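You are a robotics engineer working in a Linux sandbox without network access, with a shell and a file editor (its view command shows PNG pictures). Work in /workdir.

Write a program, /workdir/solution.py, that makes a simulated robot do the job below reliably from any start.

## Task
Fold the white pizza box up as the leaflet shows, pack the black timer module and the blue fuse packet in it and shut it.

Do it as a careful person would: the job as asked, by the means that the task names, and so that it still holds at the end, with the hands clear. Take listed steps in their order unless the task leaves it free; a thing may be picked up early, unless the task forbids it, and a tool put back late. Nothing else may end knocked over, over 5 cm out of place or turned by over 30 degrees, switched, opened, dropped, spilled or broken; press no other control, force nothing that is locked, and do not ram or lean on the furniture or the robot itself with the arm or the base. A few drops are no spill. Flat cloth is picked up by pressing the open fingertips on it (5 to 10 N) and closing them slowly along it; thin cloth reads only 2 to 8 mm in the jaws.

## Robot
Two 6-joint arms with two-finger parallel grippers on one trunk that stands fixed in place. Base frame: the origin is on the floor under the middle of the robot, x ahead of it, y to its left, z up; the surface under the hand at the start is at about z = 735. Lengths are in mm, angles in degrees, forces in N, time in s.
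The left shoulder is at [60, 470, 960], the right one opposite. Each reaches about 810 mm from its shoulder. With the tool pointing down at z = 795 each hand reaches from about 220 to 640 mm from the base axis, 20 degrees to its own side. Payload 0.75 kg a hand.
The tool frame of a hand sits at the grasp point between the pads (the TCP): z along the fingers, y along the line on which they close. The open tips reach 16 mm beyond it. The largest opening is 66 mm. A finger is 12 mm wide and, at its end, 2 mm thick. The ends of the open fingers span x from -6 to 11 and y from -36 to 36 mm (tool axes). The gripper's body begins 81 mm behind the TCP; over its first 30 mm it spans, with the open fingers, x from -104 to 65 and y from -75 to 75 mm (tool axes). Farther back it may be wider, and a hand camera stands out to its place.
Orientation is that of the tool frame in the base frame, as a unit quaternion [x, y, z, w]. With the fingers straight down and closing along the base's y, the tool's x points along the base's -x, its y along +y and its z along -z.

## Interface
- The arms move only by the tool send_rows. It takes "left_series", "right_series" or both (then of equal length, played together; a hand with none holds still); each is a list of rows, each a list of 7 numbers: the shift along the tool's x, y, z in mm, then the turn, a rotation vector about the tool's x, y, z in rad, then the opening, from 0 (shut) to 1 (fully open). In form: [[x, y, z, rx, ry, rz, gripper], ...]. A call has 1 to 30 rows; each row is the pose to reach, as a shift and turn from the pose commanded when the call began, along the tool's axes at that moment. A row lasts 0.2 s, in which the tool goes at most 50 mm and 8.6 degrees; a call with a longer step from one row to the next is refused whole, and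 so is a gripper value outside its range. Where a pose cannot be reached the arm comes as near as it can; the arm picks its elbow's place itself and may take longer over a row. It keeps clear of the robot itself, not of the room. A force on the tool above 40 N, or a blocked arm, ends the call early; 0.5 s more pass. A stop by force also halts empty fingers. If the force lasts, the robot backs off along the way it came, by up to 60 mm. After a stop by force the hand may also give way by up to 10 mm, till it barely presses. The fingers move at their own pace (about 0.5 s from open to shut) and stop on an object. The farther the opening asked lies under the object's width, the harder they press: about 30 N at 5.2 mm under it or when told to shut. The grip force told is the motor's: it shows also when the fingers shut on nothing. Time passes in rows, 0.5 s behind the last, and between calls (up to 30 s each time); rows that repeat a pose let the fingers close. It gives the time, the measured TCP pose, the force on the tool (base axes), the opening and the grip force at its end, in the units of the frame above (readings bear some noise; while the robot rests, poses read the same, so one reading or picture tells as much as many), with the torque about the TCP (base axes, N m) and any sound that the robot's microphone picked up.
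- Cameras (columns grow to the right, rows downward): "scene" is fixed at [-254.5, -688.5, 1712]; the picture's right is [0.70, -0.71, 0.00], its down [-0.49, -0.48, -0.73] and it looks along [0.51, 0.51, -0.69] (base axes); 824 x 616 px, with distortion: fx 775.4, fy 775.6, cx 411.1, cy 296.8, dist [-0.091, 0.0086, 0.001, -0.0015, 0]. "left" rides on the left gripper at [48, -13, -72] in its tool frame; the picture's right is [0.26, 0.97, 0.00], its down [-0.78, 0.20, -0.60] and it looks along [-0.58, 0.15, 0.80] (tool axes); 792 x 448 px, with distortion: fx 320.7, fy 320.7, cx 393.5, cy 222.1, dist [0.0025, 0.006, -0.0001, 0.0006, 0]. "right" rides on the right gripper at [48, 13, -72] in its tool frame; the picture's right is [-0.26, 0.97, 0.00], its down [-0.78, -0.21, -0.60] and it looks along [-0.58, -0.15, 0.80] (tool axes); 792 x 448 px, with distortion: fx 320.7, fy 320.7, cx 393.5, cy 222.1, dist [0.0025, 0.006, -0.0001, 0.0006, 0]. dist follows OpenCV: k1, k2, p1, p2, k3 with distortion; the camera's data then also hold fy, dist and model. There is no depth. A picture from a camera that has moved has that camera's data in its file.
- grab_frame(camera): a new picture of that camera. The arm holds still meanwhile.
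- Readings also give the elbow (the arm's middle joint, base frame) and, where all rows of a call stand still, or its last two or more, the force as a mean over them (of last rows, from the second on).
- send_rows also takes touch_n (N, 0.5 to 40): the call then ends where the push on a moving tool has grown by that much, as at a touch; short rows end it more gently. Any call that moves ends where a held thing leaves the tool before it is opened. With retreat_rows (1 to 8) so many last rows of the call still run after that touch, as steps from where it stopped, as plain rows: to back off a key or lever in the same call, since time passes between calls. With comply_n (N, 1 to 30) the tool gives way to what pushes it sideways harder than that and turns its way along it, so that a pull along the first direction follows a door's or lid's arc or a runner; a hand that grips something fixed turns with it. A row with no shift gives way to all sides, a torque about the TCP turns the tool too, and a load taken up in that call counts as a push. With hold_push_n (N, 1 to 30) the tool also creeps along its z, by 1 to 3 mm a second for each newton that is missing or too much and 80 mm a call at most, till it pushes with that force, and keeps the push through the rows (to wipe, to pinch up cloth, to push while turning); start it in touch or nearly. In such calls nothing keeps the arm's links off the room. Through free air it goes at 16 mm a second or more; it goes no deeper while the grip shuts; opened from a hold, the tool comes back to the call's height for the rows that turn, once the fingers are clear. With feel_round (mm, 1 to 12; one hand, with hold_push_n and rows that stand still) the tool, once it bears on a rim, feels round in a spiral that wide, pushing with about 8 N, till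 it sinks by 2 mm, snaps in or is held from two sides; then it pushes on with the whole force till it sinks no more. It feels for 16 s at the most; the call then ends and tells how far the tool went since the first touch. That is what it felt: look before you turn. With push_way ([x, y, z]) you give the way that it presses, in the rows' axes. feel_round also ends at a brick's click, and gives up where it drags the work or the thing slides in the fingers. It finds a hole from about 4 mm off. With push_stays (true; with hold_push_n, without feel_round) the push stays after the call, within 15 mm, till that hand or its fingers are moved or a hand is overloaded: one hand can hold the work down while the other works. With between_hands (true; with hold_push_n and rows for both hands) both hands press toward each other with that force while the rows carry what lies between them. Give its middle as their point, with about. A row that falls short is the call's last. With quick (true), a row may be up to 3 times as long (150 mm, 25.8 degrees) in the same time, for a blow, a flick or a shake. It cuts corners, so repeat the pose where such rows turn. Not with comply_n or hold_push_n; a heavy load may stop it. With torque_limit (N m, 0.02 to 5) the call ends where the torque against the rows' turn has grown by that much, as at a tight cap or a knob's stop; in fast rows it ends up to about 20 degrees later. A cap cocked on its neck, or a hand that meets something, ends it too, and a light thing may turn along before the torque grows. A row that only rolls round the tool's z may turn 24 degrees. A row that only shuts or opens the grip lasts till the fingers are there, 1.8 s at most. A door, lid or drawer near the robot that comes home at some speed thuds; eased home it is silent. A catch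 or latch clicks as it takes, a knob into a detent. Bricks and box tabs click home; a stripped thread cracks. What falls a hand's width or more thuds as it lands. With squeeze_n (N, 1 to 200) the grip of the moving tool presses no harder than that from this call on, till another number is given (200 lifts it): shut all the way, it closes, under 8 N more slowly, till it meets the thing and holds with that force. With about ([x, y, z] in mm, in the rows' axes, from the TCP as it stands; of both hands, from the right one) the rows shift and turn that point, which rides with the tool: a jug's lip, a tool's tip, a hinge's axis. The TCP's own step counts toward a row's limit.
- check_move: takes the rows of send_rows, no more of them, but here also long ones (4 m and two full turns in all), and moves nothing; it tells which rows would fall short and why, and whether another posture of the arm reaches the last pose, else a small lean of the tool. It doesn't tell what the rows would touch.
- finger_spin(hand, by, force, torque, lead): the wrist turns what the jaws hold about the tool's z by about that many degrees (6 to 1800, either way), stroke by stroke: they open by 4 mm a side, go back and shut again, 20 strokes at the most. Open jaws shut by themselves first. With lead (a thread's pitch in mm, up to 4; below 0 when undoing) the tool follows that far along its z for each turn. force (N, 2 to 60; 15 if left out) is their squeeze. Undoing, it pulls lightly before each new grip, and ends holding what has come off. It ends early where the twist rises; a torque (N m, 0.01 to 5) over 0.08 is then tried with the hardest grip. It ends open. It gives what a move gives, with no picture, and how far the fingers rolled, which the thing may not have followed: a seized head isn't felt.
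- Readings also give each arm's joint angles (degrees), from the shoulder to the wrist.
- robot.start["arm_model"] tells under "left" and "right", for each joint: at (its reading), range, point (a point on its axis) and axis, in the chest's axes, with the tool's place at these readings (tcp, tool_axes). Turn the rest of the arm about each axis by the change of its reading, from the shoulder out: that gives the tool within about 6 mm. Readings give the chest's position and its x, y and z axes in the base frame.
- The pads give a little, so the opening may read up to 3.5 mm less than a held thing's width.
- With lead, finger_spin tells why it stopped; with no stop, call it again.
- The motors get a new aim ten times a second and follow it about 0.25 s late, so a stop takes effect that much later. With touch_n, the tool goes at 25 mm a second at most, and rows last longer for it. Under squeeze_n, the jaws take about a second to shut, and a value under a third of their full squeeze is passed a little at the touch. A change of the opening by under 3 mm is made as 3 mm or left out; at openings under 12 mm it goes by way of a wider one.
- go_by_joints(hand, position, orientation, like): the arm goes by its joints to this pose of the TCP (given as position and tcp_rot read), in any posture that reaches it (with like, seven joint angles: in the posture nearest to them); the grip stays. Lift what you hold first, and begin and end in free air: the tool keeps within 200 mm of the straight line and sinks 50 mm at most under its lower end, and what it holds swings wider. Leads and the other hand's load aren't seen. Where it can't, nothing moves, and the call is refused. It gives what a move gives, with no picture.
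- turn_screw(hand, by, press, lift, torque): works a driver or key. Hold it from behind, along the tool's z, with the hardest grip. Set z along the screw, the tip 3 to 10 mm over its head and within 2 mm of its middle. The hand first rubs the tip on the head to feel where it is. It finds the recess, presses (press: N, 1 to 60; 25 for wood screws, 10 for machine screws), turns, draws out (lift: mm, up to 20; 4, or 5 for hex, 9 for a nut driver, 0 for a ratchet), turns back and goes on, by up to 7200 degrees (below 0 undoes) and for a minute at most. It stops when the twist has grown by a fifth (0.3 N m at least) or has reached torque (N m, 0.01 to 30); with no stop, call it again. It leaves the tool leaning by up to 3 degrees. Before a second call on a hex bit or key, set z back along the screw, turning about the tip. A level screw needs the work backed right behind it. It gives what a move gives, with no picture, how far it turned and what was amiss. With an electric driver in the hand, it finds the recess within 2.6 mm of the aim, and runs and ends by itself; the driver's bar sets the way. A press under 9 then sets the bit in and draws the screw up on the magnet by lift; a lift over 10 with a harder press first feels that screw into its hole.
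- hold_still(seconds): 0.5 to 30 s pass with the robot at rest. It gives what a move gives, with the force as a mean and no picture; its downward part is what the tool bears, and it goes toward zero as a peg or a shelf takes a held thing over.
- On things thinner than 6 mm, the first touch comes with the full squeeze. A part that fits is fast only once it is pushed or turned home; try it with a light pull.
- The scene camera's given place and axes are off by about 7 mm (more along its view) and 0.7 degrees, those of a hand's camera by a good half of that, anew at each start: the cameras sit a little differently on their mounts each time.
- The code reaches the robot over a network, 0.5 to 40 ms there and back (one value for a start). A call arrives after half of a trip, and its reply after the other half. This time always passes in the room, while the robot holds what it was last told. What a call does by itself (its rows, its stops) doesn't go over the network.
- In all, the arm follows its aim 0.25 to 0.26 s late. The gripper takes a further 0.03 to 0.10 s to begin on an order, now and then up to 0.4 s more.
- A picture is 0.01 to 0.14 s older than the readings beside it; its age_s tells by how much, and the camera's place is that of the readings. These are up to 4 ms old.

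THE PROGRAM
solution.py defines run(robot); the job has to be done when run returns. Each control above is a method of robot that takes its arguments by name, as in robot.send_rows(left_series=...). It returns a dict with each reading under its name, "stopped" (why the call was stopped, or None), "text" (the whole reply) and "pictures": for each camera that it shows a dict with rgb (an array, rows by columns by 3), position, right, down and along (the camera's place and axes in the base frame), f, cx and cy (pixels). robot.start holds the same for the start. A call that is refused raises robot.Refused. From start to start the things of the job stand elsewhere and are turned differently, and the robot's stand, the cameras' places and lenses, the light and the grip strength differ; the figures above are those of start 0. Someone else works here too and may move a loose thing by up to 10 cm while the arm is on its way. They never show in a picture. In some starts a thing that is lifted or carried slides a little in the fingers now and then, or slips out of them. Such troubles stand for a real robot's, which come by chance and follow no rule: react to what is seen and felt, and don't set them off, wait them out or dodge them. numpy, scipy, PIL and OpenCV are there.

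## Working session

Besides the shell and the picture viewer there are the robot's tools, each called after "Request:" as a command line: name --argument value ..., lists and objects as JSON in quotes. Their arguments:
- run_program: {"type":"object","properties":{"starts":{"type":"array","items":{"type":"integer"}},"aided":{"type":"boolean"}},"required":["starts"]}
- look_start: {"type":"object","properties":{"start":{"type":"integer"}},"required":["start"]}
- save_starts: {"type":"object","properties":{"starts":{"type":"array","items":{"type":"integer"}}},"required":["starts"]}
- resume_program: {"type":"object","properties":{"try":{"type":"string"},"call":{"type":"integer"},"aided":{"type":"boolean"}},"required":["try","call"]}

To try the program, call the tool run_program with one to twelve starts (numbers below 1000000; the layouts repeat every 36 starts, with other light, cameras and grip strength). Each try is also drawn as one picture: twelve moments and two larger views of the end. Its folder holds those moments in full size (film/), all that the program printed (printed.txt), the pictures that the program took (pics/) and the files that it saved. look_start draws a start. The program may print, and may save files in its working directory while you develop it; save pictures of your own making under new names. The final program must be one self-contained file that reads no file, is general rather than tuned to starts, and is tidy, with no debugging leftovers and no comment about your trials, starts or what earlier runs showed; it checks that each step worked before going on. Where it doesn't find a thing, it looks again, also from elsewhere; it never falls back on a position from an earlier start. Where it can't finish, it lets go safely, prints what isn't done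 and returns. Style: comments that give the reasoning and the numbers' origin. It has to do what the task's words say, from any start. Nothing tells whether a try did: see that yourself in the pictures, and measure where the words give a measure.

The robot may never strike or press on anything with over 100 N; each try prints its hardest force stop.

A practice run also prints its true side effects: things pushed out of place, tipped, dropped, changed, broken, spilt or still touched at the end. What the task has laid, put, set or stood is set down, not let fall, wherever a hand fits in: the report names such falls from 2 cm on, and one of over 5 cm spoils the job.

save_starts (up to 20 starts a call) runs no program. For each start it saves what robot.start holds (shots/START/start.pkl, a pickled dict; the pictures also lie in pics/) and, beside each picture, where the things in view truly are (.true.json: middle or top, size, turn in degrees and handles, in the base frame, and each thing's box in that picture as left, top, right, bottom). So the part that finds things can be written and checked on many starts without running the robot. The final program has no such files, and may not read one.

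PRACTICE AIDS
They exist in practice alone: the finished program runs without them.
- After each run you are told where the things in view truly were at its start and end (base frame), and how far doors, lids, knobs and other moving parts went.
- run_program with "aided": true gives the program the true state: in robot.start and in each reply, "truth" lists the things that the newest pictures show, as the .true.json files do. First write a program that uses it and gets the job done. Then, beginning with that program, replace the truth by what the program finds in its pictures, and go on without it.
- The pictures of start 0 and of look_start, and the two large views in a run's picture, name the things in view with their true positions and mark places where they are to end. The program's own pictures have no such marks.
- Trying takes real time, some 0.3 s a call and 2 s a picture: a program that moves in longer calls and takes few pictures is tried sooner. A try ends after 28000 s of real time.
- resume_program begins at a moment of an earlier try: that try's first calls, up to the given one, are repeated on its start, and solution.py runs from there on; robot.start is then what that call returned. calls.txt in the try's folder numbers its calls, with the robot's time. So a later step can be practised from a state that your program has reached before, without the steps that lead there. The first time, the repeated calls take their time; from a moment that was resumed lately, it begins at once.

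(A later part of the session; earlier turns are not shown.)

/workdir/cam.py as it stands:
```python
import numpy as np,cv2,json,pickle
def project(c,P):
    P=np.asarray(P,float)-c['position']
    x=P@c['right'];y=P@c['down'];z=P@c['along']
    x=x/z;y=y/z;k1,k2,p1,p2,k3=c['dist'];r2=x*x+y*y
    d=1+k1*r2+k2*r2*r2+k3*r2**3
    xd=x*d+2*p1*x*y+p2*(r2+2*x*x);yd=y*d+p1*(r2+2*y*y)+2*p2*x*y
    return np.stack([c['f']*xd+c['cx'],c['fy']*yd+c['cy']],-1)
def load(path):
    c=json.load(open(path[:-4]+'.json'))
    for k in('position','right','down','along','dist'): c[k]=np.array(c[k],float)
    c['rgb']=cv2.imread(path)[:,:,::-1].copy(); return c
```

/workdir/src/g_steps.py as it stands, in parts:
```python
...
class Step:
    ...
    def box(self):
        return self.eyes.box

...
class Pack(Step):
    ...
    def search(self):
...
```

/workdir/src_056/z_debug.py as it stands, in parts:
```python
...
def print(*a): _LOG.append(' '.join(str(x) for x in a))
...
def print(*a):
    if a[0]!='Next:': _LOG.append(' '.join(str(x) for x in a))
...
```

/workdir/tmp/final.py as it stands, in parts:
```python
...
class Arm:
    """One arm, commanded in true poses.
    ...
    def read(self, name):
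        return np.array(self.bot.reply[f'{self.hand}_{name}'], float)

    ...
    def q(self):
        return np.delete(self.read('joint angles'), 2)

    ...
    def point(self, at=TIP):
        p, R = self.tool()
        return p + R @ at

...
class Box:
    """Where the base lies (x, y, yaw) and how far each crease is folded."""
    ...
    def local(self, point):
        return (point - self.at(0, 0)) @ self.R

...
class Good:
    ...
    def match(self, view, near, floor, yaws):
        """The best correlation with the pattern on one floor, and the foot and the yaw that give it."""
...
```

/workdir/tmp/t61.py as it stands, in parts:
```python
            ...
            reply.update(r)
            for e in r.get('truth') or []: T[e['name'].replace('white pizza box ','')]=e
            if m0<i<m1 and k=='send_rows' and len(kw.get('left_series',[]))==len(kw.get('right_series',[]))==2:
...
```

```bash
cd /workdir && ls runs/056_start70/film; ls runs/056_start70/pics | sed -n 1,200p | grep -E "^5[5-7]" ; cat runs/056_start70/calls.txt | sed -n 553,575p | cut -c1-200; cat src/e_room.py
```

```text
00_0s.png
01_39s.png
02_77s.png
03_147s.png
04_221s.png
05_329s.png
06_473s.png
07_652s.png
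08_857s.png
09_1060s.png
10_1245s.png
11_1464s.png
553 1292.9 s grab_frame
554 1292.9 s grab_frame
555 1299.3 s send_rows
556 1299.3 s grab_frame
557 1301.0 s send_rows
558 1301.1 s grab_frame
559 1302.4 s send_rows
560 1309.0 s send_rows
561 1310.9 s send_rows
562 1313.4 s send_rows
563 1314.3 s send_rows
564 1315.2 s send_rows
565 1316.2 s send_rows
566 1317.1 s send_rows
567 1318.0 s send_rows
568 1318.9 s send_rows
569 1319.8 s send_rows
570 1320.8 s send_rows
571 1321.7 s send_rows
572 1324.0 s send_rows
573 1329.8 s send_rows
574 1329.8 s grab_frame
575 1329.8 s grab_frame


# ---------------------------------------------------------------- the table and what is on it
CELL = 4.
MAP_X, MAP_Y = np.arange(100, 900, CELL), np.arange(-560, 560, CELL)
MAP = np.stack(np.meshgrid(MAP_X, MAP_Y, indexing='ij'), -1)
TRUNK_X, TRUNK_Z = 180., 838.    # front and top of the robot's own trunk


def from_above(view, height, cells=MAP):
    """The colours that a view shows on a level plane, and where it shows that plane steeply enough."""
    points = np.insert(cells, 2, TABLE + height, axis=-1)
    pixels = view.project(points)
    colour = cv2.remap(cv2.GaussianBlur(view.rgb, (0, 0), 1), np.float32(pixels), None, cv2.INTER_LINEAR)
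    inside = ((pixels > 0) & (pixels < view.rgb.shape[1::-1])).all(-1) & (unit(view.p - points)[..., 2] > .4)
    return colour, inside & ((points - view.p) @ view.R[:, 2] > 0), view.sees(pixels)


def footprint(box, shape=MAP.shape[:2], corner=MAP[0, 0]):
    """Map of the cells under a box."""
    cells = np.zeros(shape, np.uint8)
    for name, R, t in zip(NAMES, *box.frames()):
        outline = ((t + np.array(PANELS[name][3]) @ R[:, :2].T)[:, :2] - corner) / CELL
        cv2.fillPoly(cells, [np.int32(outline[:, ::-1] * 16)], 1, shift=4)
    return cells


def grown(cells, by):
    return distance_transform_edt(cells == 0) * CELL <= by


def outline_matches(view, box):
    """Likely places of a box anywhere on the table, best first: white inside its outline, not around it."""
    colour, inside, clear = from_above(view, CARD)
    least = colour.min(2)
    white = np.float32(np.clip((least / np.percentile(least[inside], 97) - .76) * 8, -1, 1) * inside * clear)
    found = []
    for yaw in range(-180, 180, 4):
        shape = footprint(box.but(place=(0, 0, yaw)), (151, 151), -75 * CELL)
        ring = grown(shape, 28) & (shape == 0)
        score = cv2.filter2D(white, -1, np.float32(shape / shape.sum() - ring / ring.sum()), borderType=cv2.BORDER_CONSTANT)
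        found.append((score.max(), *MAP.reshape(-1, 2)[score.argmax()], yaw))
    best = []
    for _, *place in sorted(found, reverse=True):
        if all(abs(wrap(place[2] - other.place[2])) > 40 for other in best):
            best.append(box.but(place=place))
    return best[:3]


class Room:
    """Where the table begins and what stands on it, from calibrated views of the flat blank."""

    def __init__(self, views, box):
        blank = grown(footprint(box), 8)
        ring = grown(blank, 24) & ~blank
        seen, mat, wood, green = np.zeros((4, *blank.shape))
        for view in views:
            colour, inside, clear = from_above(view, 0)
            colour, clear = np.log(colour + 8), inside & clear
            if (ring & clear).sum() > 100:
                # Tints are taken against the mat beside the blank, which cancels the camera's colour cast.
                r, g, b = np.moveaxis(colour - np.median(colour[ring & clear], 0), -1, 0)
                seen += clear
                mat += clear & (np.abs(r - b) < .11) & (np.abs(2 * g - r - b) < .11) & (g < .3)
                wood += clear & (r - b > .35) & (r > g) & (r - b < .9)
                green += clear & (2 * g - r - b > .2) & (g > r)
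        mat, wood, green = (votes > seen * .5 for votes in (mat, wood, green))
        mat = cv2.morphologyEx(np.uint8(mat), cv2.MORPH_OPEN, np.ones((3, 3), np.uint8)) > 0
        labels = cv2.connectedComponents(np.uint8(mat | blank))[1]
        mat &= labels == labels[blank][0]
        # The mat begins a centimetre behind the table's edge; the blank hides some of that line.
        first = mat.argmax(0)
        usable = mat.any(0) & ~blank[first - 2, np.arange(len(first))] & (seen[first - 2, np.arange(len(first))] > 0)
        if usable.sum() < 20:
            raise Trouble('the edge of the table was not seen')
        self.line = least_squares(lambda c: np.polyval(c, MAP_Y[usable]) - MAP_X[first[usable]],
                                  [0, np.percentile(MAP_X[first[usable]], 30)], loss='cauchy', f_scale=3).x
        taken = ~(mat | wood | blank) & (seen > 0) & (self.on_table(MAP) > 20)
        taken = cv2.morphologyEx(np.uint8(taken), cv2.MORPH_OPEN, np.ones((5, 5), np.uint8)) > 0
        self.board = np.median(MAP[green & taken], 0) if (green & taken).sum() > 50 else None
        low = np.zeros_like(taken) if self.board is None else norm(MAP - self.board, axis=-1) < 190
        self.to_any, self.to_tall = (distance_transform_edt(~cells) * CELL for cells in (taken, taken & ~low))

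    def on_table(self, points):
        """How far points lie behind the table's front edge."""
        return points[..., 0] - np.polyval(self.line, points[..., 1])

    def look_up(self, distances, points):
        cell = np.clip((points[..., :2] - MAP[0, 0]) / CELL + .5, 0, np.array(distances.shape) - 1).astype(int)
        return distances[cell[..., 0], cell[..., 1]]

    def card_room(self, points):
        """How far points of the card keep from other things and from the robot."""
        return np.minimum(self.look_up(self.to_any, points), points[..., 0] - TRUNK_X).min(-1)

    def hand_room(self, centres, radii):
        """The same for the balls of a hand, which may pass over the board and its goods (26 mm high)."""
        low = np.maximum(self.look_up(self.to_any, centres), centres[..., 2] - TABLE - 26)
        return (np.minimum(np.minimum(low, self.look_up(self.to_tall, centres) + 15), trunk_room(centres)) - radii).min(-1)


def trunk_room(points):
    """Distance from the trunk, less the 14 mm that the robot's own check keeps from it and the 6 mm
    by which a pressing hand is commanded beyond its place."""
    return np.hypot(np.maximum(points[..., 0] - TRUNK_X, 0), np.maximum(points[..., 2] - TRUNK_Z, 0)) - 20


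def detail(image):
    """What is left of a picture in cells of 1 mm without its broad shading."""
    return cv2.GaussianBlur(np.float32(image), (0, 0), 1.5) - cv2.GaussianBlur(np.float32(image), (0, 0), 6)


class Good:
    """A block to be packed. Seen from above it shows a `pattern` in the `measure` of red, green and blue.
    Only what shows at all of its `levels` counts, which takes its sides out of a slanting view."""
    NEARBY = np.stack(np.meshgrid(*[np.arange(-190., 191)] * 2, indexing='ij'), -1)
    CHEQUER = .02 * (-1) ** NEARBY.sum(-1)    # laid over a picture, it keeps faint likenesses from scoring

    def __init__(self, name, size, squeeze, levels, measure, pattern):
        self.name, self.size, self.squeeze = name, np.array(size, float), squeeze
        self.levels, self.measure, self.pattern = levels, measure, detail(pattern)
        self.foot = self.yaw = None

    def corners(self):
        return self.foot + np.array(list(product((-.5, .5), (-.5, .5), (0,)))) * self.size @ Rz(self.yaw).T

    def match(self, view, near, floor, yaws):
        """The best correlation with the pattern on one floor, and the foot and the yaw that give it."""
        colour = np.array([from_above(view, floor + level, near + self.NEARBY)[0] for level in self.levels])
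        measure, found = detail(self.measure(*np.moveaxis(colour + 8, -1, 0)).min(0)), []
        for yaw in yaws:
            cells = self.NEARBY @ Rz(yaw)[:2, :2].T
            turned = cv2.remap(measure, np.float32(cells[..., ::-1] + 190), None, cv2.INTER_LINEAR) + self.CHEQUER
            _, score, _, corner = cv2.minMaxLoc(cv2.matchTemplate(np.float32(turned), self.pattern, cv2.TM_CCOEFF_NORMED))
            i, j = np.add(corner[::-1], np.array(self.pattern.shape) // 2)
            found.append((score, *(near + cells[i, j]), TABLE + floor, yaw))
        return max(found)

    def find(self, view, near, box):
        """It lies on the box's floor, on the 9 mm board if there is green around it, or on the table.
        One that has slipped from the fingers may also lie on a wall, where it looks larger.
        The goods correlate to about 0.85, other things to 0.6 at the most."""
        score, *foot, yaw = max(self.match(view, near[:2], floor, range(0, 360, 8)) for floor in (5, WALL))
        red, green, blue = np.moveaxis(from_above(view, 9, foot[:2] + Rz(np.arange(0, 360, 5))[None, :, :2, 0] * 42)[0], -1, 0)
        beyond = (np.abs(box.local(foot)[:2]) - [90, 60]).max()
        floor = CARD if beyond < 0 else 9. * (np.mean(green * green > 1.15 * red * blue) > .15)
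        yaws = yaw + np.add.outer(range(0, 360, 90), range(-6, 7, 2)).ravel()    # the label is nearly square
        score, *foot, yaw = max(self.match(view, near[:2], h, yaws) for h in (floor, WALL)[:1 + (abs(beyond) < 45)])
        if score > .65:
            self.foot, self.yaw = np.array(foot), wrap(yaw)
        return score > .65

    def unmoved(self, view):
        """From close by the fingers hide part of it, so a weaker likeness will do."""
        score, *foot, _ = self.match(view, self.foot[:2], self.foot[2] - TABLE, self.yaw + np.arange(-8, 9, 4))
        return score > .5 and norm(foot - self.foot) < 9


def goods():
    """The timer's top is glossy and may look grey, so it is known by its label and its digits, as measured in
    close pictures. The fuse packet is blue all round; it is a light carton, to be held softly."""
    face = np.zeros((65, 39))
    face[34:63, 7:33], face[8:25, 14:26] = 1, .55
    return [Good('timer module', (66, 40, 17), 10, [17], lambda r, g, b: np.sqrt((r + g + b) / 300), face),
            Good('fuse packet', (50, 34, 16), 6, [0, 16], lambda r, g, b: np.clip(np.log(b * b / r / g) / 2, 0, .6),
                 np.pad(np.ones((51, 35)), 8))]


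# ---------------------------------------------------------------- looking
def outward(arm, point):
    return unit((point - SHOULDER[arm.hand]) * [1, 1, 0])


def parked(arm):
    return Pose(np.array([300, -370 * SIGN[arm.hand], TABLE + 250]), frame(-Z, Y), TIP, OPEN)


def viewing(arm, target, R, distance):
    """The pose that shows a target in the strip of the picture that the fingers leave free."""
    place, axes = MOUNT[arm.hand]
    return Pose(target - distance * R @ axes @ unit(np.array([0, -.4, 1])), R, place, OPEN)


def reachable(arm, pose, margin=5):
    balls = pose.balls()
    return (joint_room(arm.hand, pose.p[None], pose.R[None]) > margin
            and (np.minimum(trunk_room(balls) + 16, balls[:, 2] - TABLE - 50) - balls[:, 3]).min() > 30)


def posts(arm):
    """Poses high over the arm's own half of the table from which to look at the box."""
    s = -SIGN[arm.hand]
    for x, y, h, tilt, roll in product((240, 300, 360, 420), (130, 200, 280), (210, 270, 330), (0, 15, 30), range(-80, 81, 20)):
        point = np.array([x, s * y, TABLE + h])
        out = outward(arm, point)
        pose = Pose(point, leaning(out, tilt, np.cross(Z, out)) @ Rz(roll), TIP, OPEN)
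        if reachable(arm, pose) and (pose.balls() @ [0, s, 0, -1]).min() > 35:
            yield pose


class Eyes:
    """Keeps track of the box."""
    # Errors to expect in Arm.cal, from the robot's description.
    CAL_SPREAD = np.repeat([2.5, 4, .4, 5, .6], [6, 3, 3, 3, 2])

    def __init__(self, bot):
        self.bot, self.box, self.room, self.alarmed = bot, Box(), None, False
        self.posts = {arm: list(posts(arm)) for arm in bot.arms}

    def view(self, camera):
        picture = self.bot.call('grab_frame', camera=camera)['pictures'][camera]
        return View(picture) if camera == 'scene' else View(picture, *getattr(self.bot, camera).camera())

    def aside(self, *arms):
        self.bot.travel({arm: parked(arm) for arm in arms}, 200)

    def lookouts(self, box, changed=(), rank=0):
        """The two lookouts, one for each hand, that show a box best, above all the creases that have changed."""
        points, weight = box.points()[::3], 1 + 3 * CARRIES[[NAMES.index(name) for name in changed]].any(0)[POINT_PANEL[::3]]
        shown = []
        for arm in self.bot.arms:
            place, axes = MOUNT[arm.hand]
            rays = points - np.array([pose.p + pose.R @ place for pose in self.posts[arm]])[:, None]
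            x, y, depth = np.moveaxis(rays @ np.array([pose.R @ axes for pose in self.posts[arm]]), -1, 0)
            # The open fingers leave a strip along the top of the picture and a band down its middle.
            free = (np.abs(x) < 1.1 * depth) & (np.abs(y) < .64 * depth) & ((y < -.27 * depth) | (np.abs(x) < .28 * depth))
            shown.append(free * np.minimum(-unit(rays)[..., 2], .85) ** 2 / np.maximum(depth, 300))
        firsts = np.argsort(-shown[0] @ weight)[rank * 25:][:25]
        worth = np.array([np.sqrt(shown[0][i] + shown[1]) @ weight for i in firsts])
        i, j = np.unravel_index(np.argsort(-worth, axis=None)[rank * 200], worth.shape)
        return {arm: self.posts[arm][k] for arm, k in zip(self.bot.arms, (firsts[i], j))}

    def calibration_poses(self, arm, count):
        """Views of the blank that differ from each other as much as the joints allow."""
        poses = []
        for v, tilt, side, roll, distance in product((-20, 110), (0, 20, 42), (-60, 0, 60), range(-150, 151, 30), (220, 330)):
            target = self.box.at(0, v)
            out = outward(arm, target)
            pose = viewing(arm, target, leaning(Rz(side) @ out, tilt, np.cross(Z, out)) @ Rz(roll), distance)
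            # The hand stays on the robot's side of the blank's far edge, where nothing can stand.
            if reachable(arm, pose, 10) and pose.balls()[:, 0].max() < self.box.at(0, 50)[0] + 90 and pose.point[2] > target[2] + distance * .7:
                poses.append(pose)
        q = np.array([arm.joints_for(pose) for pose in poses]) * [3, 2, 2, 1, 1.5, .6]
        chosen = [int(norm(q - q.mean(0), axis=1).argmin())]
        while len(chosen) < count:
            chosen.append(int(cdist(q, q[chosen]).min(1).argmax()))
        return [poses[i] for i in sorted(chosen, key=lambda i: q[i, 5])]

    def shot(self, arm, doubt, boxes):
        """Take a picture and measure where its camera is, relative to the blank. None if nothing fits."""
        view = self.view(arm.hand)
        p, R = view.p, view.R
        for box in boxes(view):
            for tip in (0 * X, 4 * X, -4 * X, 4 * Y, -4 * Y):
                view.p, view.R = box.at(0, 50) + rmat(tip) @ (p - box.at(0, 50)), rmat(tip) @ R
                information = locate_camera(view, box, doubt)
                confirmed, expected = (n.sum() for n in agreement([view], box))
                if confirmed > max(50, .85 * expected):
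                    # The arm itself repeats to about 0.3 mm and 0.1 degrees, however sharp the picture is.
                    doubts = np.linalg.inv(information) * .25 + np.diag(np.repeat([.3, .1], 3) ** 2)
                    self.box = box
                    return dict(arm=arm, q=arm.q, view=view, p=box.local(view.p), R=box.R.T @ view.R,
                                weight=np.linalg.cholesky(np.linalg.inv(doubts)).T)

    def fit_arms(self, shots):
        """Find the arms' errors and the blank's place that explain the shots. Returns each shot's misfit."""
        arms = [arm for arm in self.bot.arms if any(shot['arm'] is arm for shot in shots)]

        def misfits(x):
            box, cals, out = Box(x[:3]), dict(zip(arms, x[3:].reshape(-1, 17))), []
            for shot in shots:
                p, R = shot['arm'].camera(shot['q'], cals[shot['arm']])
                out += [*shot['weight'] @ [*(p - box.at(*shot['p'])), *rvec(R @ shot['R'].T @ box.R.T)]]
            return np.concatenate([out, (x[:3] - self.box.place) / [25, 25, 3], *(c / self.CAL_SPREAD for c in cals.values())])
        fit = least_squares(misfits, np.concatenate([self.box.place, *(arm.cal for arm in arms)]), method='lm')
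        self.box = Box(fit.x[:3])
        for arm, cal in zip(arms, fit.x[3:].reshape(-1, 17)):
            arm.cal = cal
            arm.goal = Pose(arm.point(), arm.tool()[1], TIP, arm.goal.width)
        return norm(fit.fun[:6 * len(shots)].reshape(-1, 6), axis=1)

    def calibrate(self):
        """Find the flat blank, calibrate both arms on it and map the table."""
        left, right = self.bot.arms
        for attempt in range(3):
            self.aside(left, right)
            guesses, shots = outline_matches(self.view('scene'), Box()), []
            self.box = guesses[0] if attempt != 1 else Box((420, 40, 0))
            for arm in (left, right):
                own = []
                for pose in [self.lookouts(self.box)[arm], *self.calibration_poses(arm, 9)]:
                    self.bot.travel({arm: pose}, 90)
                    shot = self.shot(arm, 70 if len(own) < 2 else 30,
                                     lambda view: [self.box] + ([] if shots + own else guesses + outline_matches(view, Box())))
                    if shot:
                        own.append(shot)
                        self.fit_arms(own)
                self.aside(arm)
                shots += own
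            # Shots that disagree mean that the blank was moved meanwhile.
            misfit = self.fit_arms(shots) if shots else []
            if all(sum(shot['arm'] is arm and m < 8 for shot, m in zip(shots, misfit)) >= 7 for arm in (left, right)):
                for shot in shots:
                    shot['view'].p, shot['view'].R = self.box.at(*shot['p']), self.box.R @ shot['R']
                self.room = Room([shot['view'] for shot in shots], self.box)
                return
        raise Trouble('the blank was not found')

    def lies_well(self):
        return lying_room(self.room, self.box, self.box.place[None])[0] > 4

    def headroom(self, result=()):
        """A height at which the fingertips pass over the box."""
        return max(*(box.points()[:, 2].max() - TABLE + 35 for box in (self.box, self.box.but(result))), 70)

    def glance(self, arm, loose=(), strict=False):
        """Check and sharpen the box's place with the camera of a hand that is already near it."""
        view = self.view(arm.hand)
        box = refine_close(view, self.box, loose, arm.point())
        confirmed, expected = (n.sum() for n in agreement([view], box))
        if confirmed > .6 * expected:
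            self.box = box
        if strict:
            # A second alarm in a row is ignored: the look from above has then found the box in place.
            self.alarmed = not self.alarmed and expected > 15 and confirmed < .45 * expected
            if self.alarmed:
                raise Trouble('the box is no longer where it was')

    def look(self, result, rank):
        """Find the box again from above, after a step that should have brought its creases to `result`."""
        self.bot.travel(self.lookouts(self.box.but(result), result, rank), self.headroom(result))
        box = track([self.view(arm.hand) for arm in self.bot.arms], self.box, result)
        if box is None:
            raise Trouble('the box was not seen')
        self.box = box

    def search(self, good, targets):
        """Look for one of the goods with the right hand's camera, from above each target in turn."""
        arm, card = self.bot.right, self.box.standing()[None]
        for target in (np.array([*xy[:2], TABLE]) for xy in targets):
            out = outward(arm, target)
            poses = (viewing(arm, target, leaning(out, tilt, np.cross(Z, out)) @ Rz(roll), distance)
                     for tilt, distance, roll in product((10, 25, 40), (260, 330), (0, 45, -45, 90, -90)))
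            pose = next((x for x in poses if reachable(arm, x) and gaps(x.balls()[None], card)[0, 0] > 15), None)
            if pose:
                self.bot.travel({arm: pose}, self.headroom())
                if good.find(self.view('right'), target, self.box):
                    return
        raise Trouble(f'the {good.name} was not found')
```

```bash
cd /workdir && cat > tmp/t70.py <<'E'
from lib import *
run,a,b=sys.argv[1],int(sys.argv[2]),int(sys.argv[3])
d=glob.glob(f'/workdir/runs/{run}*')[0];rec=pickle.load(open(d+'/rec.pkl','rb'));st=pickle.load(open(d+'/state.pkl','rb'))
m=max(k for k in st['marks'] if k<=a);box=Box(*st['truth'][m])
for n in range(a,b+1):
    k,kw,r=rec[n-1]
    if not r.get('truth'): continue
    print(n,k)
    for e in r['truth']:
        if 'pizza' in e['name']:
            p=e.get('middle') or e.get('top') or e.get('position')
            print('   ',e['name'][15:].ljust(18),np.round(box.local(np.array(p,float)),0) if p else None,e.get('now'),{k:v for k,v in e.items() if k not in('name','middle','now','box','size')} if n==a and len(sys.argv)>4 else '')
E
./py tmp/t70.py 056_start70 561 562 x
```

```text
561 send_rows
                       None None {'centre': [405.0, -40.0, 736.0], 'yaw': 30.0, 'tilt': 0, 'foot_top_z': [735.0, 738.0]}
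     inside            [1. 2. 3.] None {'top': [404.0, -38.0, 738.0], 'yaw': 30.0}
     wall top          None 90.4 {'centre': [433.0, -90.0, 779.0], 'moves': 'turns', 'axis': [-0.87, -0.5, 0.0], 'pivot': [435.0, -93.0, 780.0], 'shut_open': [90.0, 0.0]}
     front wall        None 90.3 {'centre': [435.0, -93.0, 758.0], 'moves': 'turns', 'axis': [-0.87, -0.5, 0.0], 'pivot': [435.0, -93.0, 736.0], 'shut_open': [90.0, 0.0]}
     inner wall        None 88.6 {'centre': [432.0, -87.0, 758.0], 'handles': [[432.0, -87.0, 745.0]], 'moves': 'turns', 'axis': [-0.87, -0.5, 0.0], 'pivot': [432.0, -87.0, 779.0], 'shut_open': [90.0, 0.0]}
     back wall         None 90.6 {'centre': [374.0, 14.0, 758.0], 'moves': 'turns', 'axis': [0.87, 0.5, 0.0], 'pivot': [374.0, 14.0, 736.0], 'shut_open': [90.0, 0.0]}
     lid flap          None 52.9 {'centre': [431.0, -85.0, 830.0], 'handles': [[435.0, -93.0, 826.0]], 'moves': 'turns', 'axis': [0.87, 0.5, 0.0], 'pivot': [423.0, -71.0, 836.0], 'shut_open': [90.0, 0.0]}
     lid               None 59.2 {'centre': [399.0, -29.0, 808.0], 'moves': 'turns', 'axis': [0.87, 0.5, 0.0], 'pivot': [374.0, 13.0, 779.0], 'shut_open': [90.0, 0.0]}
     left front ear    None 89.8 {'centre': [378.0, -122.0, 758.0], 'handles': [[396.0, -112.0, 750.0]], 'moves': 'turns', 'axis': [-0.01, -0.01, 1.0], 'pivot': [354.0, -136.0, 759.0], 'shut_open': [90.0, 0.0]}
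     right back ear    None 90.1 {'centre': [434.0, 44.0, 758.0], 'handles': [[418.0, 35.0, 753.0]], 'moves': 'turns', 'axis': [-0.01, 0.0, 1.0], 'pivot': [455.0, 56.0, 759.0], 'shut_open': [90.0, 0.0]}
     right front ear   None 89.8 {'centre': [489.0, -58.0, 758.0], 'handles': [[471.0, -69.0, 753.0]], 'moves': 'turns', 'axis': [0.01, 0.0, -1.0], 'pivot': [513.0, -45.0, 759.0], 'shut_open': [90.0, 0.0]}
     left back ear     None 90.1 {'centre': [317.0, -23.0, 758.0], 'handles': [[333.0, -14.0, 750.0]], 'moves': 'turns', 'axis': [0.01, 0.01, -1.0], 'pivot': [296.0, -35.0, 759.0], 'shut_open': [90.0, 0.0]}
     right lid wing    None 95.5 {'centre': [478.0, 5.0, 796.0], 'handles': [[484.0, -8.0, 791.0]], 'moves': 'turns', 'axis': [-0.43, 0.75, -0.5], 'pivot': [474.0, 14.0, 808.0], 'shut_open': [90.0, 0.0]}
     left lid wing     None 98.8 {'centre': [330.0, -80.0, 796.0], 'handles': [[339.0, -91.0, 791.0]], 'moves': 'turns', 'axis': [0.43, -0.75, 0.5], 'pivot': [323.0, -72.0, 808.0], 'shut_open': [90.0, 0.0]}
562 send_rows
                       None None 
     inside            [  6. -55.  41.] None 
     wall top          None 78.8 
     front wall        None 89.4 
     inner wall        None 100.1 
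     lid               None 38.7 
     back wall         None 86.6 
     left front ear    None 89.5 
     right front ear   None 89.6 
     left back ear     None 89.3 
     right back ear    None 89.7 
     left lid wing     None 98.8 
     right lid wing    None 95.5 
     lid flap          None 43.9 
```

```bash
cd /workdir && cat > tmp/t70.py <<'E'
from lib import *
run=sys.argv[1]
d=glob.glob(f'/workdir/runs/{run}*')[0];rec=pickle.load(open(d+'/rec.pkl','rb'));st=pickle.load(open(d+'/state.pkl','rb'))
for n in map(int,sys.argv[2:]):
    m=max(k for k in st['marks'] if k<=int(sys.argv[2]));box=Box(*st['truth'][m])
    k,kw,r=rec[n-1]
    if not r.get('truth'): continue
    print(n,k,end=' ')
    for e in r['truth']:
        if 'pizza' in e['name'] and 'ear' not in e['name'] and 'inside' not in e['name']:
            p=e.get('centre');q=e.get('pivot')
            print(e['name'][15:],np.round(box.local(np.array(q or p,float)),0),e.get('now',e.get('tilt')),end=' |')
    print()
E
./py tmp/t70.py 056_start70 561 562 563 564 570 571 572 573; ./py tmp/t20.py 055_start70 1 2 >/dev/null; grep -n "STEP shut" -A12 runs/055_start70/log.txt | head -50
```

```text
561 send_rows  [0. 0. 1.] 0 | wall top [  0. -61.  45.] 90.4 | front wall [  0. -61.   1.] 90.3 | inner wall [  1. -54.  44.] 88.6 | back wall [ 0. 63.  1.] 90.6 | lid flap [  1. -36. 101.] 52.9 | lid [-0. 62. 44.] 59.2 | right lid wing [87. 13. 73.] 95.5 | left lid wing [-87.  13.  73.] 98.8 |
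562 send_rows  [  6. -57.  41.] 38 | wall top [  5. -78. 113.] 78.8 | front wall [   6. -105.   79.] 89.4 | inner wall [  5. -73. 110.] 100.1 | lid [ 6. 20. 35.] 38.7 | back wall [ 7. -9.  3.] 86.6 | left lid wing [-81.  23.  90.] 98.8 | right lid wing [93. 24. 92.] 95.5 | lid flap [  5.  26. 148.] 43.9 |
563 send_rows  [  8. -51.  39.] 38 | wall top [  8. -74. 111.] 78.2 | front wall [  7. -99.  76.] 89.5 | inner wall [  8. -67. 108.] 100.7 | lid [ 8. 24. 35.] 42.7 | back wall [ 8. -2.  1.] 90.2 | lid flap [  8.  14. 148.] 43.9 | left lid wing [-78.  20.  92.] 98.8 | right lid wing [96. 19. 92.] 95.5 |
564 send_rows  [  6. -44.  39.] 38 | wall top [  6. -65. 111.] 76.5 | front wall [  5. -92.  77.] 90.5 | inner wall [  6. -59. 108.] 102.3 | lid [ 6. 30. 35.] 56.0 | back wall [6. 4. 1.] 90.6 | lid flap [  6.  -5. 142.] 43.9 | left lid wing [-81.  13.  89.] 98.8 | right lid wing [93. 12. 89.] 95.5 |
570 send_rows  [  3. -21.  20.] 18 | wall top [  3. -66.  80.] 76.4 | lid flap [  4. -35. 116.] 49.9 | front wall [  3. -79.  39.] 90.7 | inner wall [  3. -59.  79.] 102.4 | back wall [ 6. 38.  1.] 90.6 | lid [ 6. 50. 42.] 66.3 | right lid wing [92.  5. 80.] 95.5 | left lid wing [-83.  10.  80.] 98.8 |
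571 send_rows  [  3. -21.  20.] 18 | wall top [  3. -66.  80.] 76.4 | lid flap [  4. -35. 116.] 49.9 | front wall [  3. -79.  39.] 90.7 | inner wall [  3. -59.  79.] 102.4 | back wall [ 6. 38.  1.] 90.6 | lid [ 6. 50. 42.] 66.2 | right lid wing [92.  5. 80.] 95.5 | left lid wing [-83.  10.  80.] 98.8 |
572 send_rows  [ -9. -57.  78.] 30 | wall top [ -5. -90. 146.] 76.5 | front wall [  -9. -110.  108.] 89.5 | inner wall [ -4. -83. 144.] 102.3 | lid [-5. 30. 76.] 43.8 | lid flap [  6.  40. 188.] 53.5 | right lid wing [ 87.  31. 125.] 95.5 | back wall [-9. -2. 48.] 70.0 | left lid wing [-87.  39. 140.] 98.8 | left side [-100.  -52.   86.] 89.2 |
573 send_rows  [  39. -102.    8.] 4 | lid flap [-75. -71. 148.] 52.9 | lid [-51. -84.  38.] 31.6 | right lid wing [-47.   9.  87.] 95.3 | left lid wing [ -78. -162.   99.] 98.7 | back wall [-21. -91.   8.] 45.2 | right side [ 57. -12.   1.] 90.4 | left side [  23. -192.   14.] 88.9 | wall top [ 101. -111.   51.] 76.4 | inner wall [  95. -109.   52.] 102.4 |
159:STEP shut lid 7 ['left', (1, 15), [(1, -15)]]
160-    glance 557 right 36/44 [ 0.1  0.1 -0. ] off [ 0.4 -0.3  0.1] to-4 in+4
161-    glance 559 left 4/4 [-0.1  0.2  0.3] off [0.2 0.  0.4] to-4 in+4
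162-    steer 2.0 [1.1 2.5] [ 4.7 -2.1]
163-    steer 2.1 [0.9 3. ] [ 4.3 -2.7]
164-    steer 2.1 [0.4 3.4] [ 4.8 -2.5]
165-    steer 5.9 [0.9 1.7] [6.3 0. ]
166-Trying again: the flap did not go in
167-  look 573 fr=90 to=74 in=105 ba=50 li=35 fl=56 si-=89 fe-=90 be-=89 wi-=99 si+=89 fe+=90 be+=89 wi+=96 |[423.  -71.7  25. ] off [-0.2  0.2 -0.1] to+9 in-9 ba-3 li+4 111/138 34.8s 
168:STEP shut lid 3 ['left', (1, 0), [(1, -30)]]
169-    glance 577 right 26/38 [ 1.3 -0.2  0. ] off [ 1.1 -0.1 -0.1] to+9 in-9 li+3
170-    glance 579 left 6/9 [ 0.1 -0.2  0. ] off [0.7 0.6 0.2] to-3 in+3 li+4
171-    steer 2.0 [1.9 1.6] [-0.6  0.4]
172-    steer 1.4 [2.6 1.3] [ 0.5 -0.5]
173-    steer 2.0 [2.4 2. ] [ 0.4 -0.6]
174-    steer 2.7 [2.7 2.8] [-0.4  0.6]
175-    steer 0.8 [2.9 2.7] [-0.5  0.4]
176-    steer 0.9 [2.9 2.9] [-0.4  0.1]
177-    steer 0.3 [2.8 3.1] [ 0.  -0.8]
178-    steer 2.1 [3.1 1.9] [-2.3 -0. ]
179-    steer 2.0 [3.4 1.3] [-2.3 -0.4]
180-    steer 1.3 [3.6 1.1] [-2.3 -0.9]Traceback (most recent call last):
  File "/workdir/tmp/t20.py", line 7, in <module>
    m=max(k for k in st['marks'] if k<=a);box=Box(*st['truth'][m])
ValueError: max() iterable argument is empty
```

```bash
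cd /workdir && cat tmp/t61.py; cat > tmp/t71.py <<'E'
from lib import *
for R in sys.argv[1:]:
  for d in sorted(glob.glob(f'/workdir/runs/{R}_start*')):
    rec=pickle.load(open(d+'/rec.pkl','rb'));st=pickle.load(open(d+'/state.pkl','rb'))
    log=open(d+'/log.txt').read().splitlines();mark=0
    for li,l in enumerate(log):
        m=re.match(r'\s+look (\d+)',l)
        if m: mark=int(m[1])
        if l.startswith('STEP shut'):
            hand=re.search(r"\['(\w+)'",l)[1];other='left' if hand=='right' else 'right'
            box=Box(*st['truth'][max(k for k in st['marks'] if k<=mark)])
            reply={};prev=None
            for i,(k,kw,r) in enumerate(rec):
                old=reply;reply={**reply,**r}
                if i+1>mark+4 and k=='send_rows' and len(kw.get(other+'_series',[]))in(9,10,11) and not kw.get(hand+'_series') and prev==hand:
                    out=''
                    for rp in (old,reply):
                        bot=type('B',(),{})();bot.reply=rp;arm=Arm(bot,hand);arm.cal=st['cal'][hand=='right']
                        e=[e for e in rp.get('truth') or [] if e['name']=='white pizza box']
                        out+=f' {box.local(arm.point())} F{np.array(rp[hand+"_ft_force"])@box.R} base{box.local(np.array(e[0]["centre"],float))[1:] if e else ""} |'
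                    print(d[14:17],d[23:],i+1,l[14:].replace("'",'')[:36].ljust(36),out,arm.q[3:].round());break
                if k=='send_rows': prev=hand if kw.get(hand+'_series') and not kw.get(other+'_series') else None
                if i+1>mark+30: break
E
./py tmp/t71.py 052 055 056
```

```text
from lib import *
import lib;from lib import _B
for d in sorted(sum((glob.glob(f'/workdir/runs/{r}_*') for r in sys.argv[1:]),[])):
    try: rec=pickle.load(open(d+'/rec.pkl','rb'));st=pickle.load(open(d+'/state.pkl','rb'))
    except Exception: continue
    src=open(d+'/solution.py').read();n0=int(re.search(r'RESUME=\((\d+)',src)[1]) if 'RESUME=(' in src else 0
    M=sorted(st['marks'])
    for m0,m1 in zip(M,M[1:]):
        if 'lid' not in st['marks'][m1][2] or 'flap' not in st['marks'][m1][2] or m1<n0+5: continue
        out=[];T={};box=Box(*st['truth'][m0]);reply={}
        for i,(k,kw,r) in enumerate(rec,n0+1):
            reply.update(r)
            for e in r.get('truth') or []: T[e['name'].replace('white pizza box ','')]=e
            if m0<i<m1 and k=='send_rows' and len(kw.get('left_series',[]))==len(kw.get('right_series',[]))==2:
                s=f"{T['back wall']['now']+T['lid']['now']:.0f}/{T['lid flap']['now']:.0f}"
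                if not out or out[-1]!=s: out.append(s)
        a=st['truth'][m1][1];print(d[-11:].replace('_start','.'),m1,'OK ' if a['back']+a['lid']>180 else 'BAD',' '.join(out))
052 10 481 18 [left, (1, 0), [(1, 0)]]           [-3.1 44.5 47.8] F[-3.9  6.6  6.4] base[-1.6  1. ] | [-2.5 44.2 47.4] F[-2.3  1.6  3.9] base[-1.5  1. ] | [66. 30. -4.]
052 11 450 14 [left, (1, 0), [(1, 0)]]           [-2.9 45.7 46.3] F[-3.7  5.4  4.5] base[-2.7  1. ] | [-2.2 45.1 46.4] F[-1.5  1.9  4.1] base[-3.7  1. ] | [55. 30.  1.]
052 12 587 10 [right, (-1, 15), [(-1, -15)]]     [ 2.9 45.7 50.3] F[2.3 5.5 7.2] base[-1.9  1. ] | [ 3.  46.3 47.7] F[2.  2.  4.5] base[-2.3  1. ] | [69. 35.  7.]
052 13 537 18 [left, (1, 0), [(1, 0)]]           [-2.7 47.3 46.8] F[-2.6  2.7  4.4] base[-4.8  1. ] | [-2.8 46.6 46.9] F[-2.5  3.3  4.4] base[-4.8  1. ] | [65. 27. -5.]
052 14 507 18 [left, (1, 0), [(1, 0)]]           [-3.7 46.5 47.7] F[-4.8  8.7  7.7] base[0.2 1. ] | [-1.9 44.8 48. ] F[-1.9  2.1  5.9] base[-1.8  1. ] | [61. 32. -3.]
052 2 576 8 [left, (1, 15), [(1, -15)]]         [-2.4 45.6 49.6] F[-0.6  6.1  5.7] base[-6.  1.] | [-1.9 44.9 49.8] F[-0.7  2.6  4.9] base[-6.5  1. ] | [68. 23. 13.]
052 28 537 7 [left, (1, 15), [(1, -15)]]         [-2.1 48.  49.8] F[-0.4 10.3  9.6] base[3. 1.] | [-2.2 48.1 47.6] F[-2.1  3.2  4.4] base[2.5 1. ] | [71. 25.  8.]
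052 3 511 18 [left, (1, 0), [(1, 0)]]           [-3.  47.  47.6] F[-4.8  7.8  7.7] base[-2.6  1. ] | [-2.5 45.5 47.3] F[-1.8  2.9  4.1] base[-4.6  1. ] | [63. 29. -6.]
052 7 501 19 [left, (1, 0), [(1, 0)]]           [-1.3 46.4 46.9] F[-1.9  3.2  4.6] base[-0.3  1. ] | [-0.8 45.8 47.6] F[-1.9  3.   3.9] base[-1.3  1. ] | [62. 28. -5.]
052 8 582 8 [left, (1, 15), [(1, -15)]]         [-1.9 46.4 49.9] F[-1.9  7.8  8.7] base[0.6 1. ] | [-1.8 46.2 48.1] F[-0.5  3.   3.9] base[0.6 1. ] | [72. 26. 12.]
055 36 599 18 [left, (1, 0), [(1, 0)]]           [-4.9 45.9 47.2] F[-4.4  5.8  6.5] base[-2.1  1. ] | [-3.4 45.6 47.5] F[-2.3  3.5  4.8] base[-3.1  1. ] | [65. 33. -3.]
055 40 520 12 [left, (1, 15), [(1, 0)]]          [-0.1 48.9 47.2] F[-1.   6.6  5.8] base[-0.8  1. ] | [-1.1 48.4 47.3] F[-1.4  2.4  4.8] base[-1.1  1. ] | [73. 31.  7.]
055 53 657 12 [left, (1, -15), [(1, 0)]]         [-2.9 42.3 49.1] F[-2.1  3.5  4.8] base[3.3 1. ] | [-1.7 42.2 49.6] F[-1.3  1.4  4.4] base[3.5 1. ] | [ 64.  29. -14.]
055 53 689 8 [left, (1, -15), [(1, 0)]]          [-2.7 44.9 47.2] F[-4.4  2.6  2.7] base[3.6 1. ] | [-0.8 44.8 47.9] F[-3.2  2.5  2.1] base[2.7 1. ] | [60. 24. -5.]
055 53 719 4 [left, (1, -15), [(1, 0)]]          [-2.8 44.1 48.2] F[-3.8  3.5  2.3] base[3.4 1. ] | [-2.5 43.6 48.2] F[-2.8  2.3  2.6] base[2.4 1. ] | [57. 23.  0.]
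055 59 606 14 [left, (1, 0), [(1, 0)]]           [-5.5 45.5 47.9] F[-3.2  2.6  5. ] base[-2.3  1. ] | [-5.5 45.2 48.3] F[-1.   2.3  3.5] base[-2.3  1. ] | [63. 26.  2.]
055 63 537 17 [left, (1, 0), [(1, 0)]]           [-2.4 45.1 48.1] F[-3.4  6.7  8.1] base[-2.9  1. ] | [-2.2 44.5 47.7] F[-2.2  1.4  4.4] base[-3.9  1. ] | [61. 31. -1.]
055 65 656 13 [left, (1, 0), [(1, 0)]]           [-4.2 42.6 49.3] F[-4.7  1.4  3. ] base[-0.4  1. ] | [-3.6 43.5 49.5] F[-3.5  1.6  1.8] base[0.7 1. ] | [ 51.  52. -18.]
055 66 600 19 [left, (1, 0), [(1, 0)]]           [-3.5 44.7 48.1] F[-3.8  3.7  6.2] base[-0.5  1. ] | [-3.2 43.9 48.3] F[-1.1  1.7  4.3] base[-1.5  1. ] | [ 68.  29. -12.]
055 66 681 5 [left, (1, 15), [(1, 0)]]           [-1.4 45.4 48.4] F[-3.3  3.1  3. ] base[-0.4  1. ] | [-0.8 44.5 49.2] F[-2.4  2.8  3.4] base[-0.4  1. ] | [56. 52. -6.]
055 66 681 1 [left, (1, 15), [(1, 0)]]           [-1.4 45.4 48.4] F[-3.3  3.1  3. ] base[-0.4  1. ] | [-0.8 44.5 49.2] F[-2.4  2.8  3.4] base[-0.4  1. ] | [56. 52. -6.]
055 67 571 16 [left, (1, 0), [(1, 0)]]           [-3.9 45.3 47.1] F[-3.   3.4  4.2] base[-0.6  1. ] | [-3.4 44.6 48.1] F[-2.1  2.7  3.6] base[-1.6  1. ] | [57. 30.  0.]
055 68 510 19 [left, (1, 0), [(1, 0)]]           [-3.8 45.5 47. ] F[-2.4  3.5  4.4] base[-3.5  1. ] | [-4.  45.3 46.6] F[-1.9  3.1  4.4] base[-3.5  1. ] | [63. 25. -9.]
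055 69 534 8 [right, (-1, 15), [(-1, -15)]]      [ 0.9 47.4 49.5] F[0.6 5.6 7.4] base[-0.8  1. ] | [ 0.8 47.3 48.2] F[2.  1.4 4.5] base[-1.3  1. ] | [73. 21. 10.]
055 70 563 7 [left, (1, 15), [(1, -15)]]         [-1.1 47.1 49.1] F[-1.4  9.3  8.4] base[-3.2  1. ] | [-1.6 46.8 44.3] F[-0.5  1.4 -0.1] base[-57.3  42. ] | [70. 25.  9.]
055 70 582 3 [left, (1, 0), [(1, -30)]]          [-1.  43.6 53.1] F[-2.4  9.1  8.1] base[-1.1  1. ] | [-0.6 43.4 50.3] F[-1.7  2.8  3.4] base[-1.6  1. ] | [38. 14. 41.]
055 71 525 18 [left, (1, 0), [(1, 0)]]           [-2.8 44.  48.2] F[-3.9  6.6  6.8] base[-0.5  1. ] | [-2.3 43.9 47. ] F[-1.9  1.   4.1] base[-1.5  1. ] | [65. 30. -4.]
055 71 560 9 [left, (1, 0), [(1, 0)]]            [-3.2 44.5 48.5] F[-2.6  3.7  3.4] base[-1.4  1. ] | [-2.3 43.8 49.4] F[-2.1  3.1  3.4] base[-1.4  1. ] | [58. 32.  6.]
056 37 539 17 [left, (1, 0), [(1, 15)]]          [-4.4 44.4 49.3] F[-5.5  5.4  5.7] base[-0.8  1. ] | [-3.9 44.  48.5] F[-3.5  1.3  3.5] base[-1.8  1. ] | [ 59.  39. -12.]
056 38 588 8 [left, (1, 15), [(1, -15)]]         [-0.4 47.9 48.6] F[-1.4 10.   9.3] base[-5.5  1. ] | [-0.6 46.7 47.7] F[-0.8  3.7  4.5] base[-6.8  1. ] | [68. 24. 13.]
056 39 648 17 [left, (1, 0), [(1, 0)]]           [-2.1 48.3 46.4] F[-3.8  8.1  5.6] base[-3.2  1. ] | [-0.6 46.4 47.3] F[-1.5  2.4  4.4] base[-6.2  1. ] | [66. 27. -9.]
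056 41 473 7 [left, (1, 15), [(1, -15)]]         [-0.4 46.8 48.1] F[-0.3  8.2  7.2] base[2. 1.] | [-0.5 46.  48.2] F[-0.6  2.2  4.8] base[0.6 1. ] | [64. 24. 13.]
056 42 557 18 [left, (1, 0), [(1, 0)]]           [-4.9 45.  47.3] F[-3.8  6.3  5.2] base[-1.6  1. ] | [-3.7 44.7 47.5] F[-2.1  2.7  4.1] base[-2.6  1. ] | [60. 30. -1.]
056 45 488 18 [left, (1, 0), [(1, 0)]]           [-3.1 46.5 46.2] F[-1.2  3.1  4.5] base[-2.7  1. ] | [-2.2 45.7 47.1] F[-1.   2.5  3.1] base[-2.7  1. ] | [62. 28. -4.]
056 51 510 14 [right, (-1, 15), [(-1, -15)]]     [ 1.4 47.5 50.9] F[2.4 9.5 7.8] base[2.5 1. ] | [ 1.2 47.3 49. ] F[1.6 2.4 4.4] base[2.2 1. ] | [68. 30.  4.]
056 53 696 11 [left, (1, -15), [(1, 0)]]         [-1.1 42.6 51.4] F[-2.6  2.2  4.4] base[3. 1.] | [-0.6 42.5 51.6] F[-1.4  1.1  3.9] base[3.2 1. ] | [ 63.  30. -13.]
056 64 613 15 [left, (1, 0), [(1, 0)]]           [-4.8 48.2 48.3] F[-1.8  2.9  4.7] base[1.3 1. ] | [-4.1 48.4 47.9] F[-1.7  2.7  4.3] base[1.3 1. ] | [62. 26. -1.]
056 66 618 18 [left, (1, 0), [(1, 0)]]           [-4.1 47.4 45.6] F[-4.   3.9  4. ] base[-0.4  1. ] | [-3.6 46.4 46.7] F[-1.1  1.6  3.7] base[-1.4  1. ] | [65. 29. -8.]
056 70 562 7 [left, (1, 15), [(1, -15)]]         [-2.3 46.3 51.3] F[-0.8  9.3  8.8] base[0.2 1. ] | [-1.1 46.3 44.9] F[0.5 2.1 0.1] base[-56.9  41. ] | [70. 26.  9.]
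056 71 520 18 [left, (1, 0), [(1, 0)]]           [-3.9 45.8 47.4] F[-3.7  5.6  5.7] base[-1.6  1. ] | [-2.9 45.4 47.1] F[-2.9  2.1  4.4] base[-3.6  1. ] | [66. 29. -4.]
```

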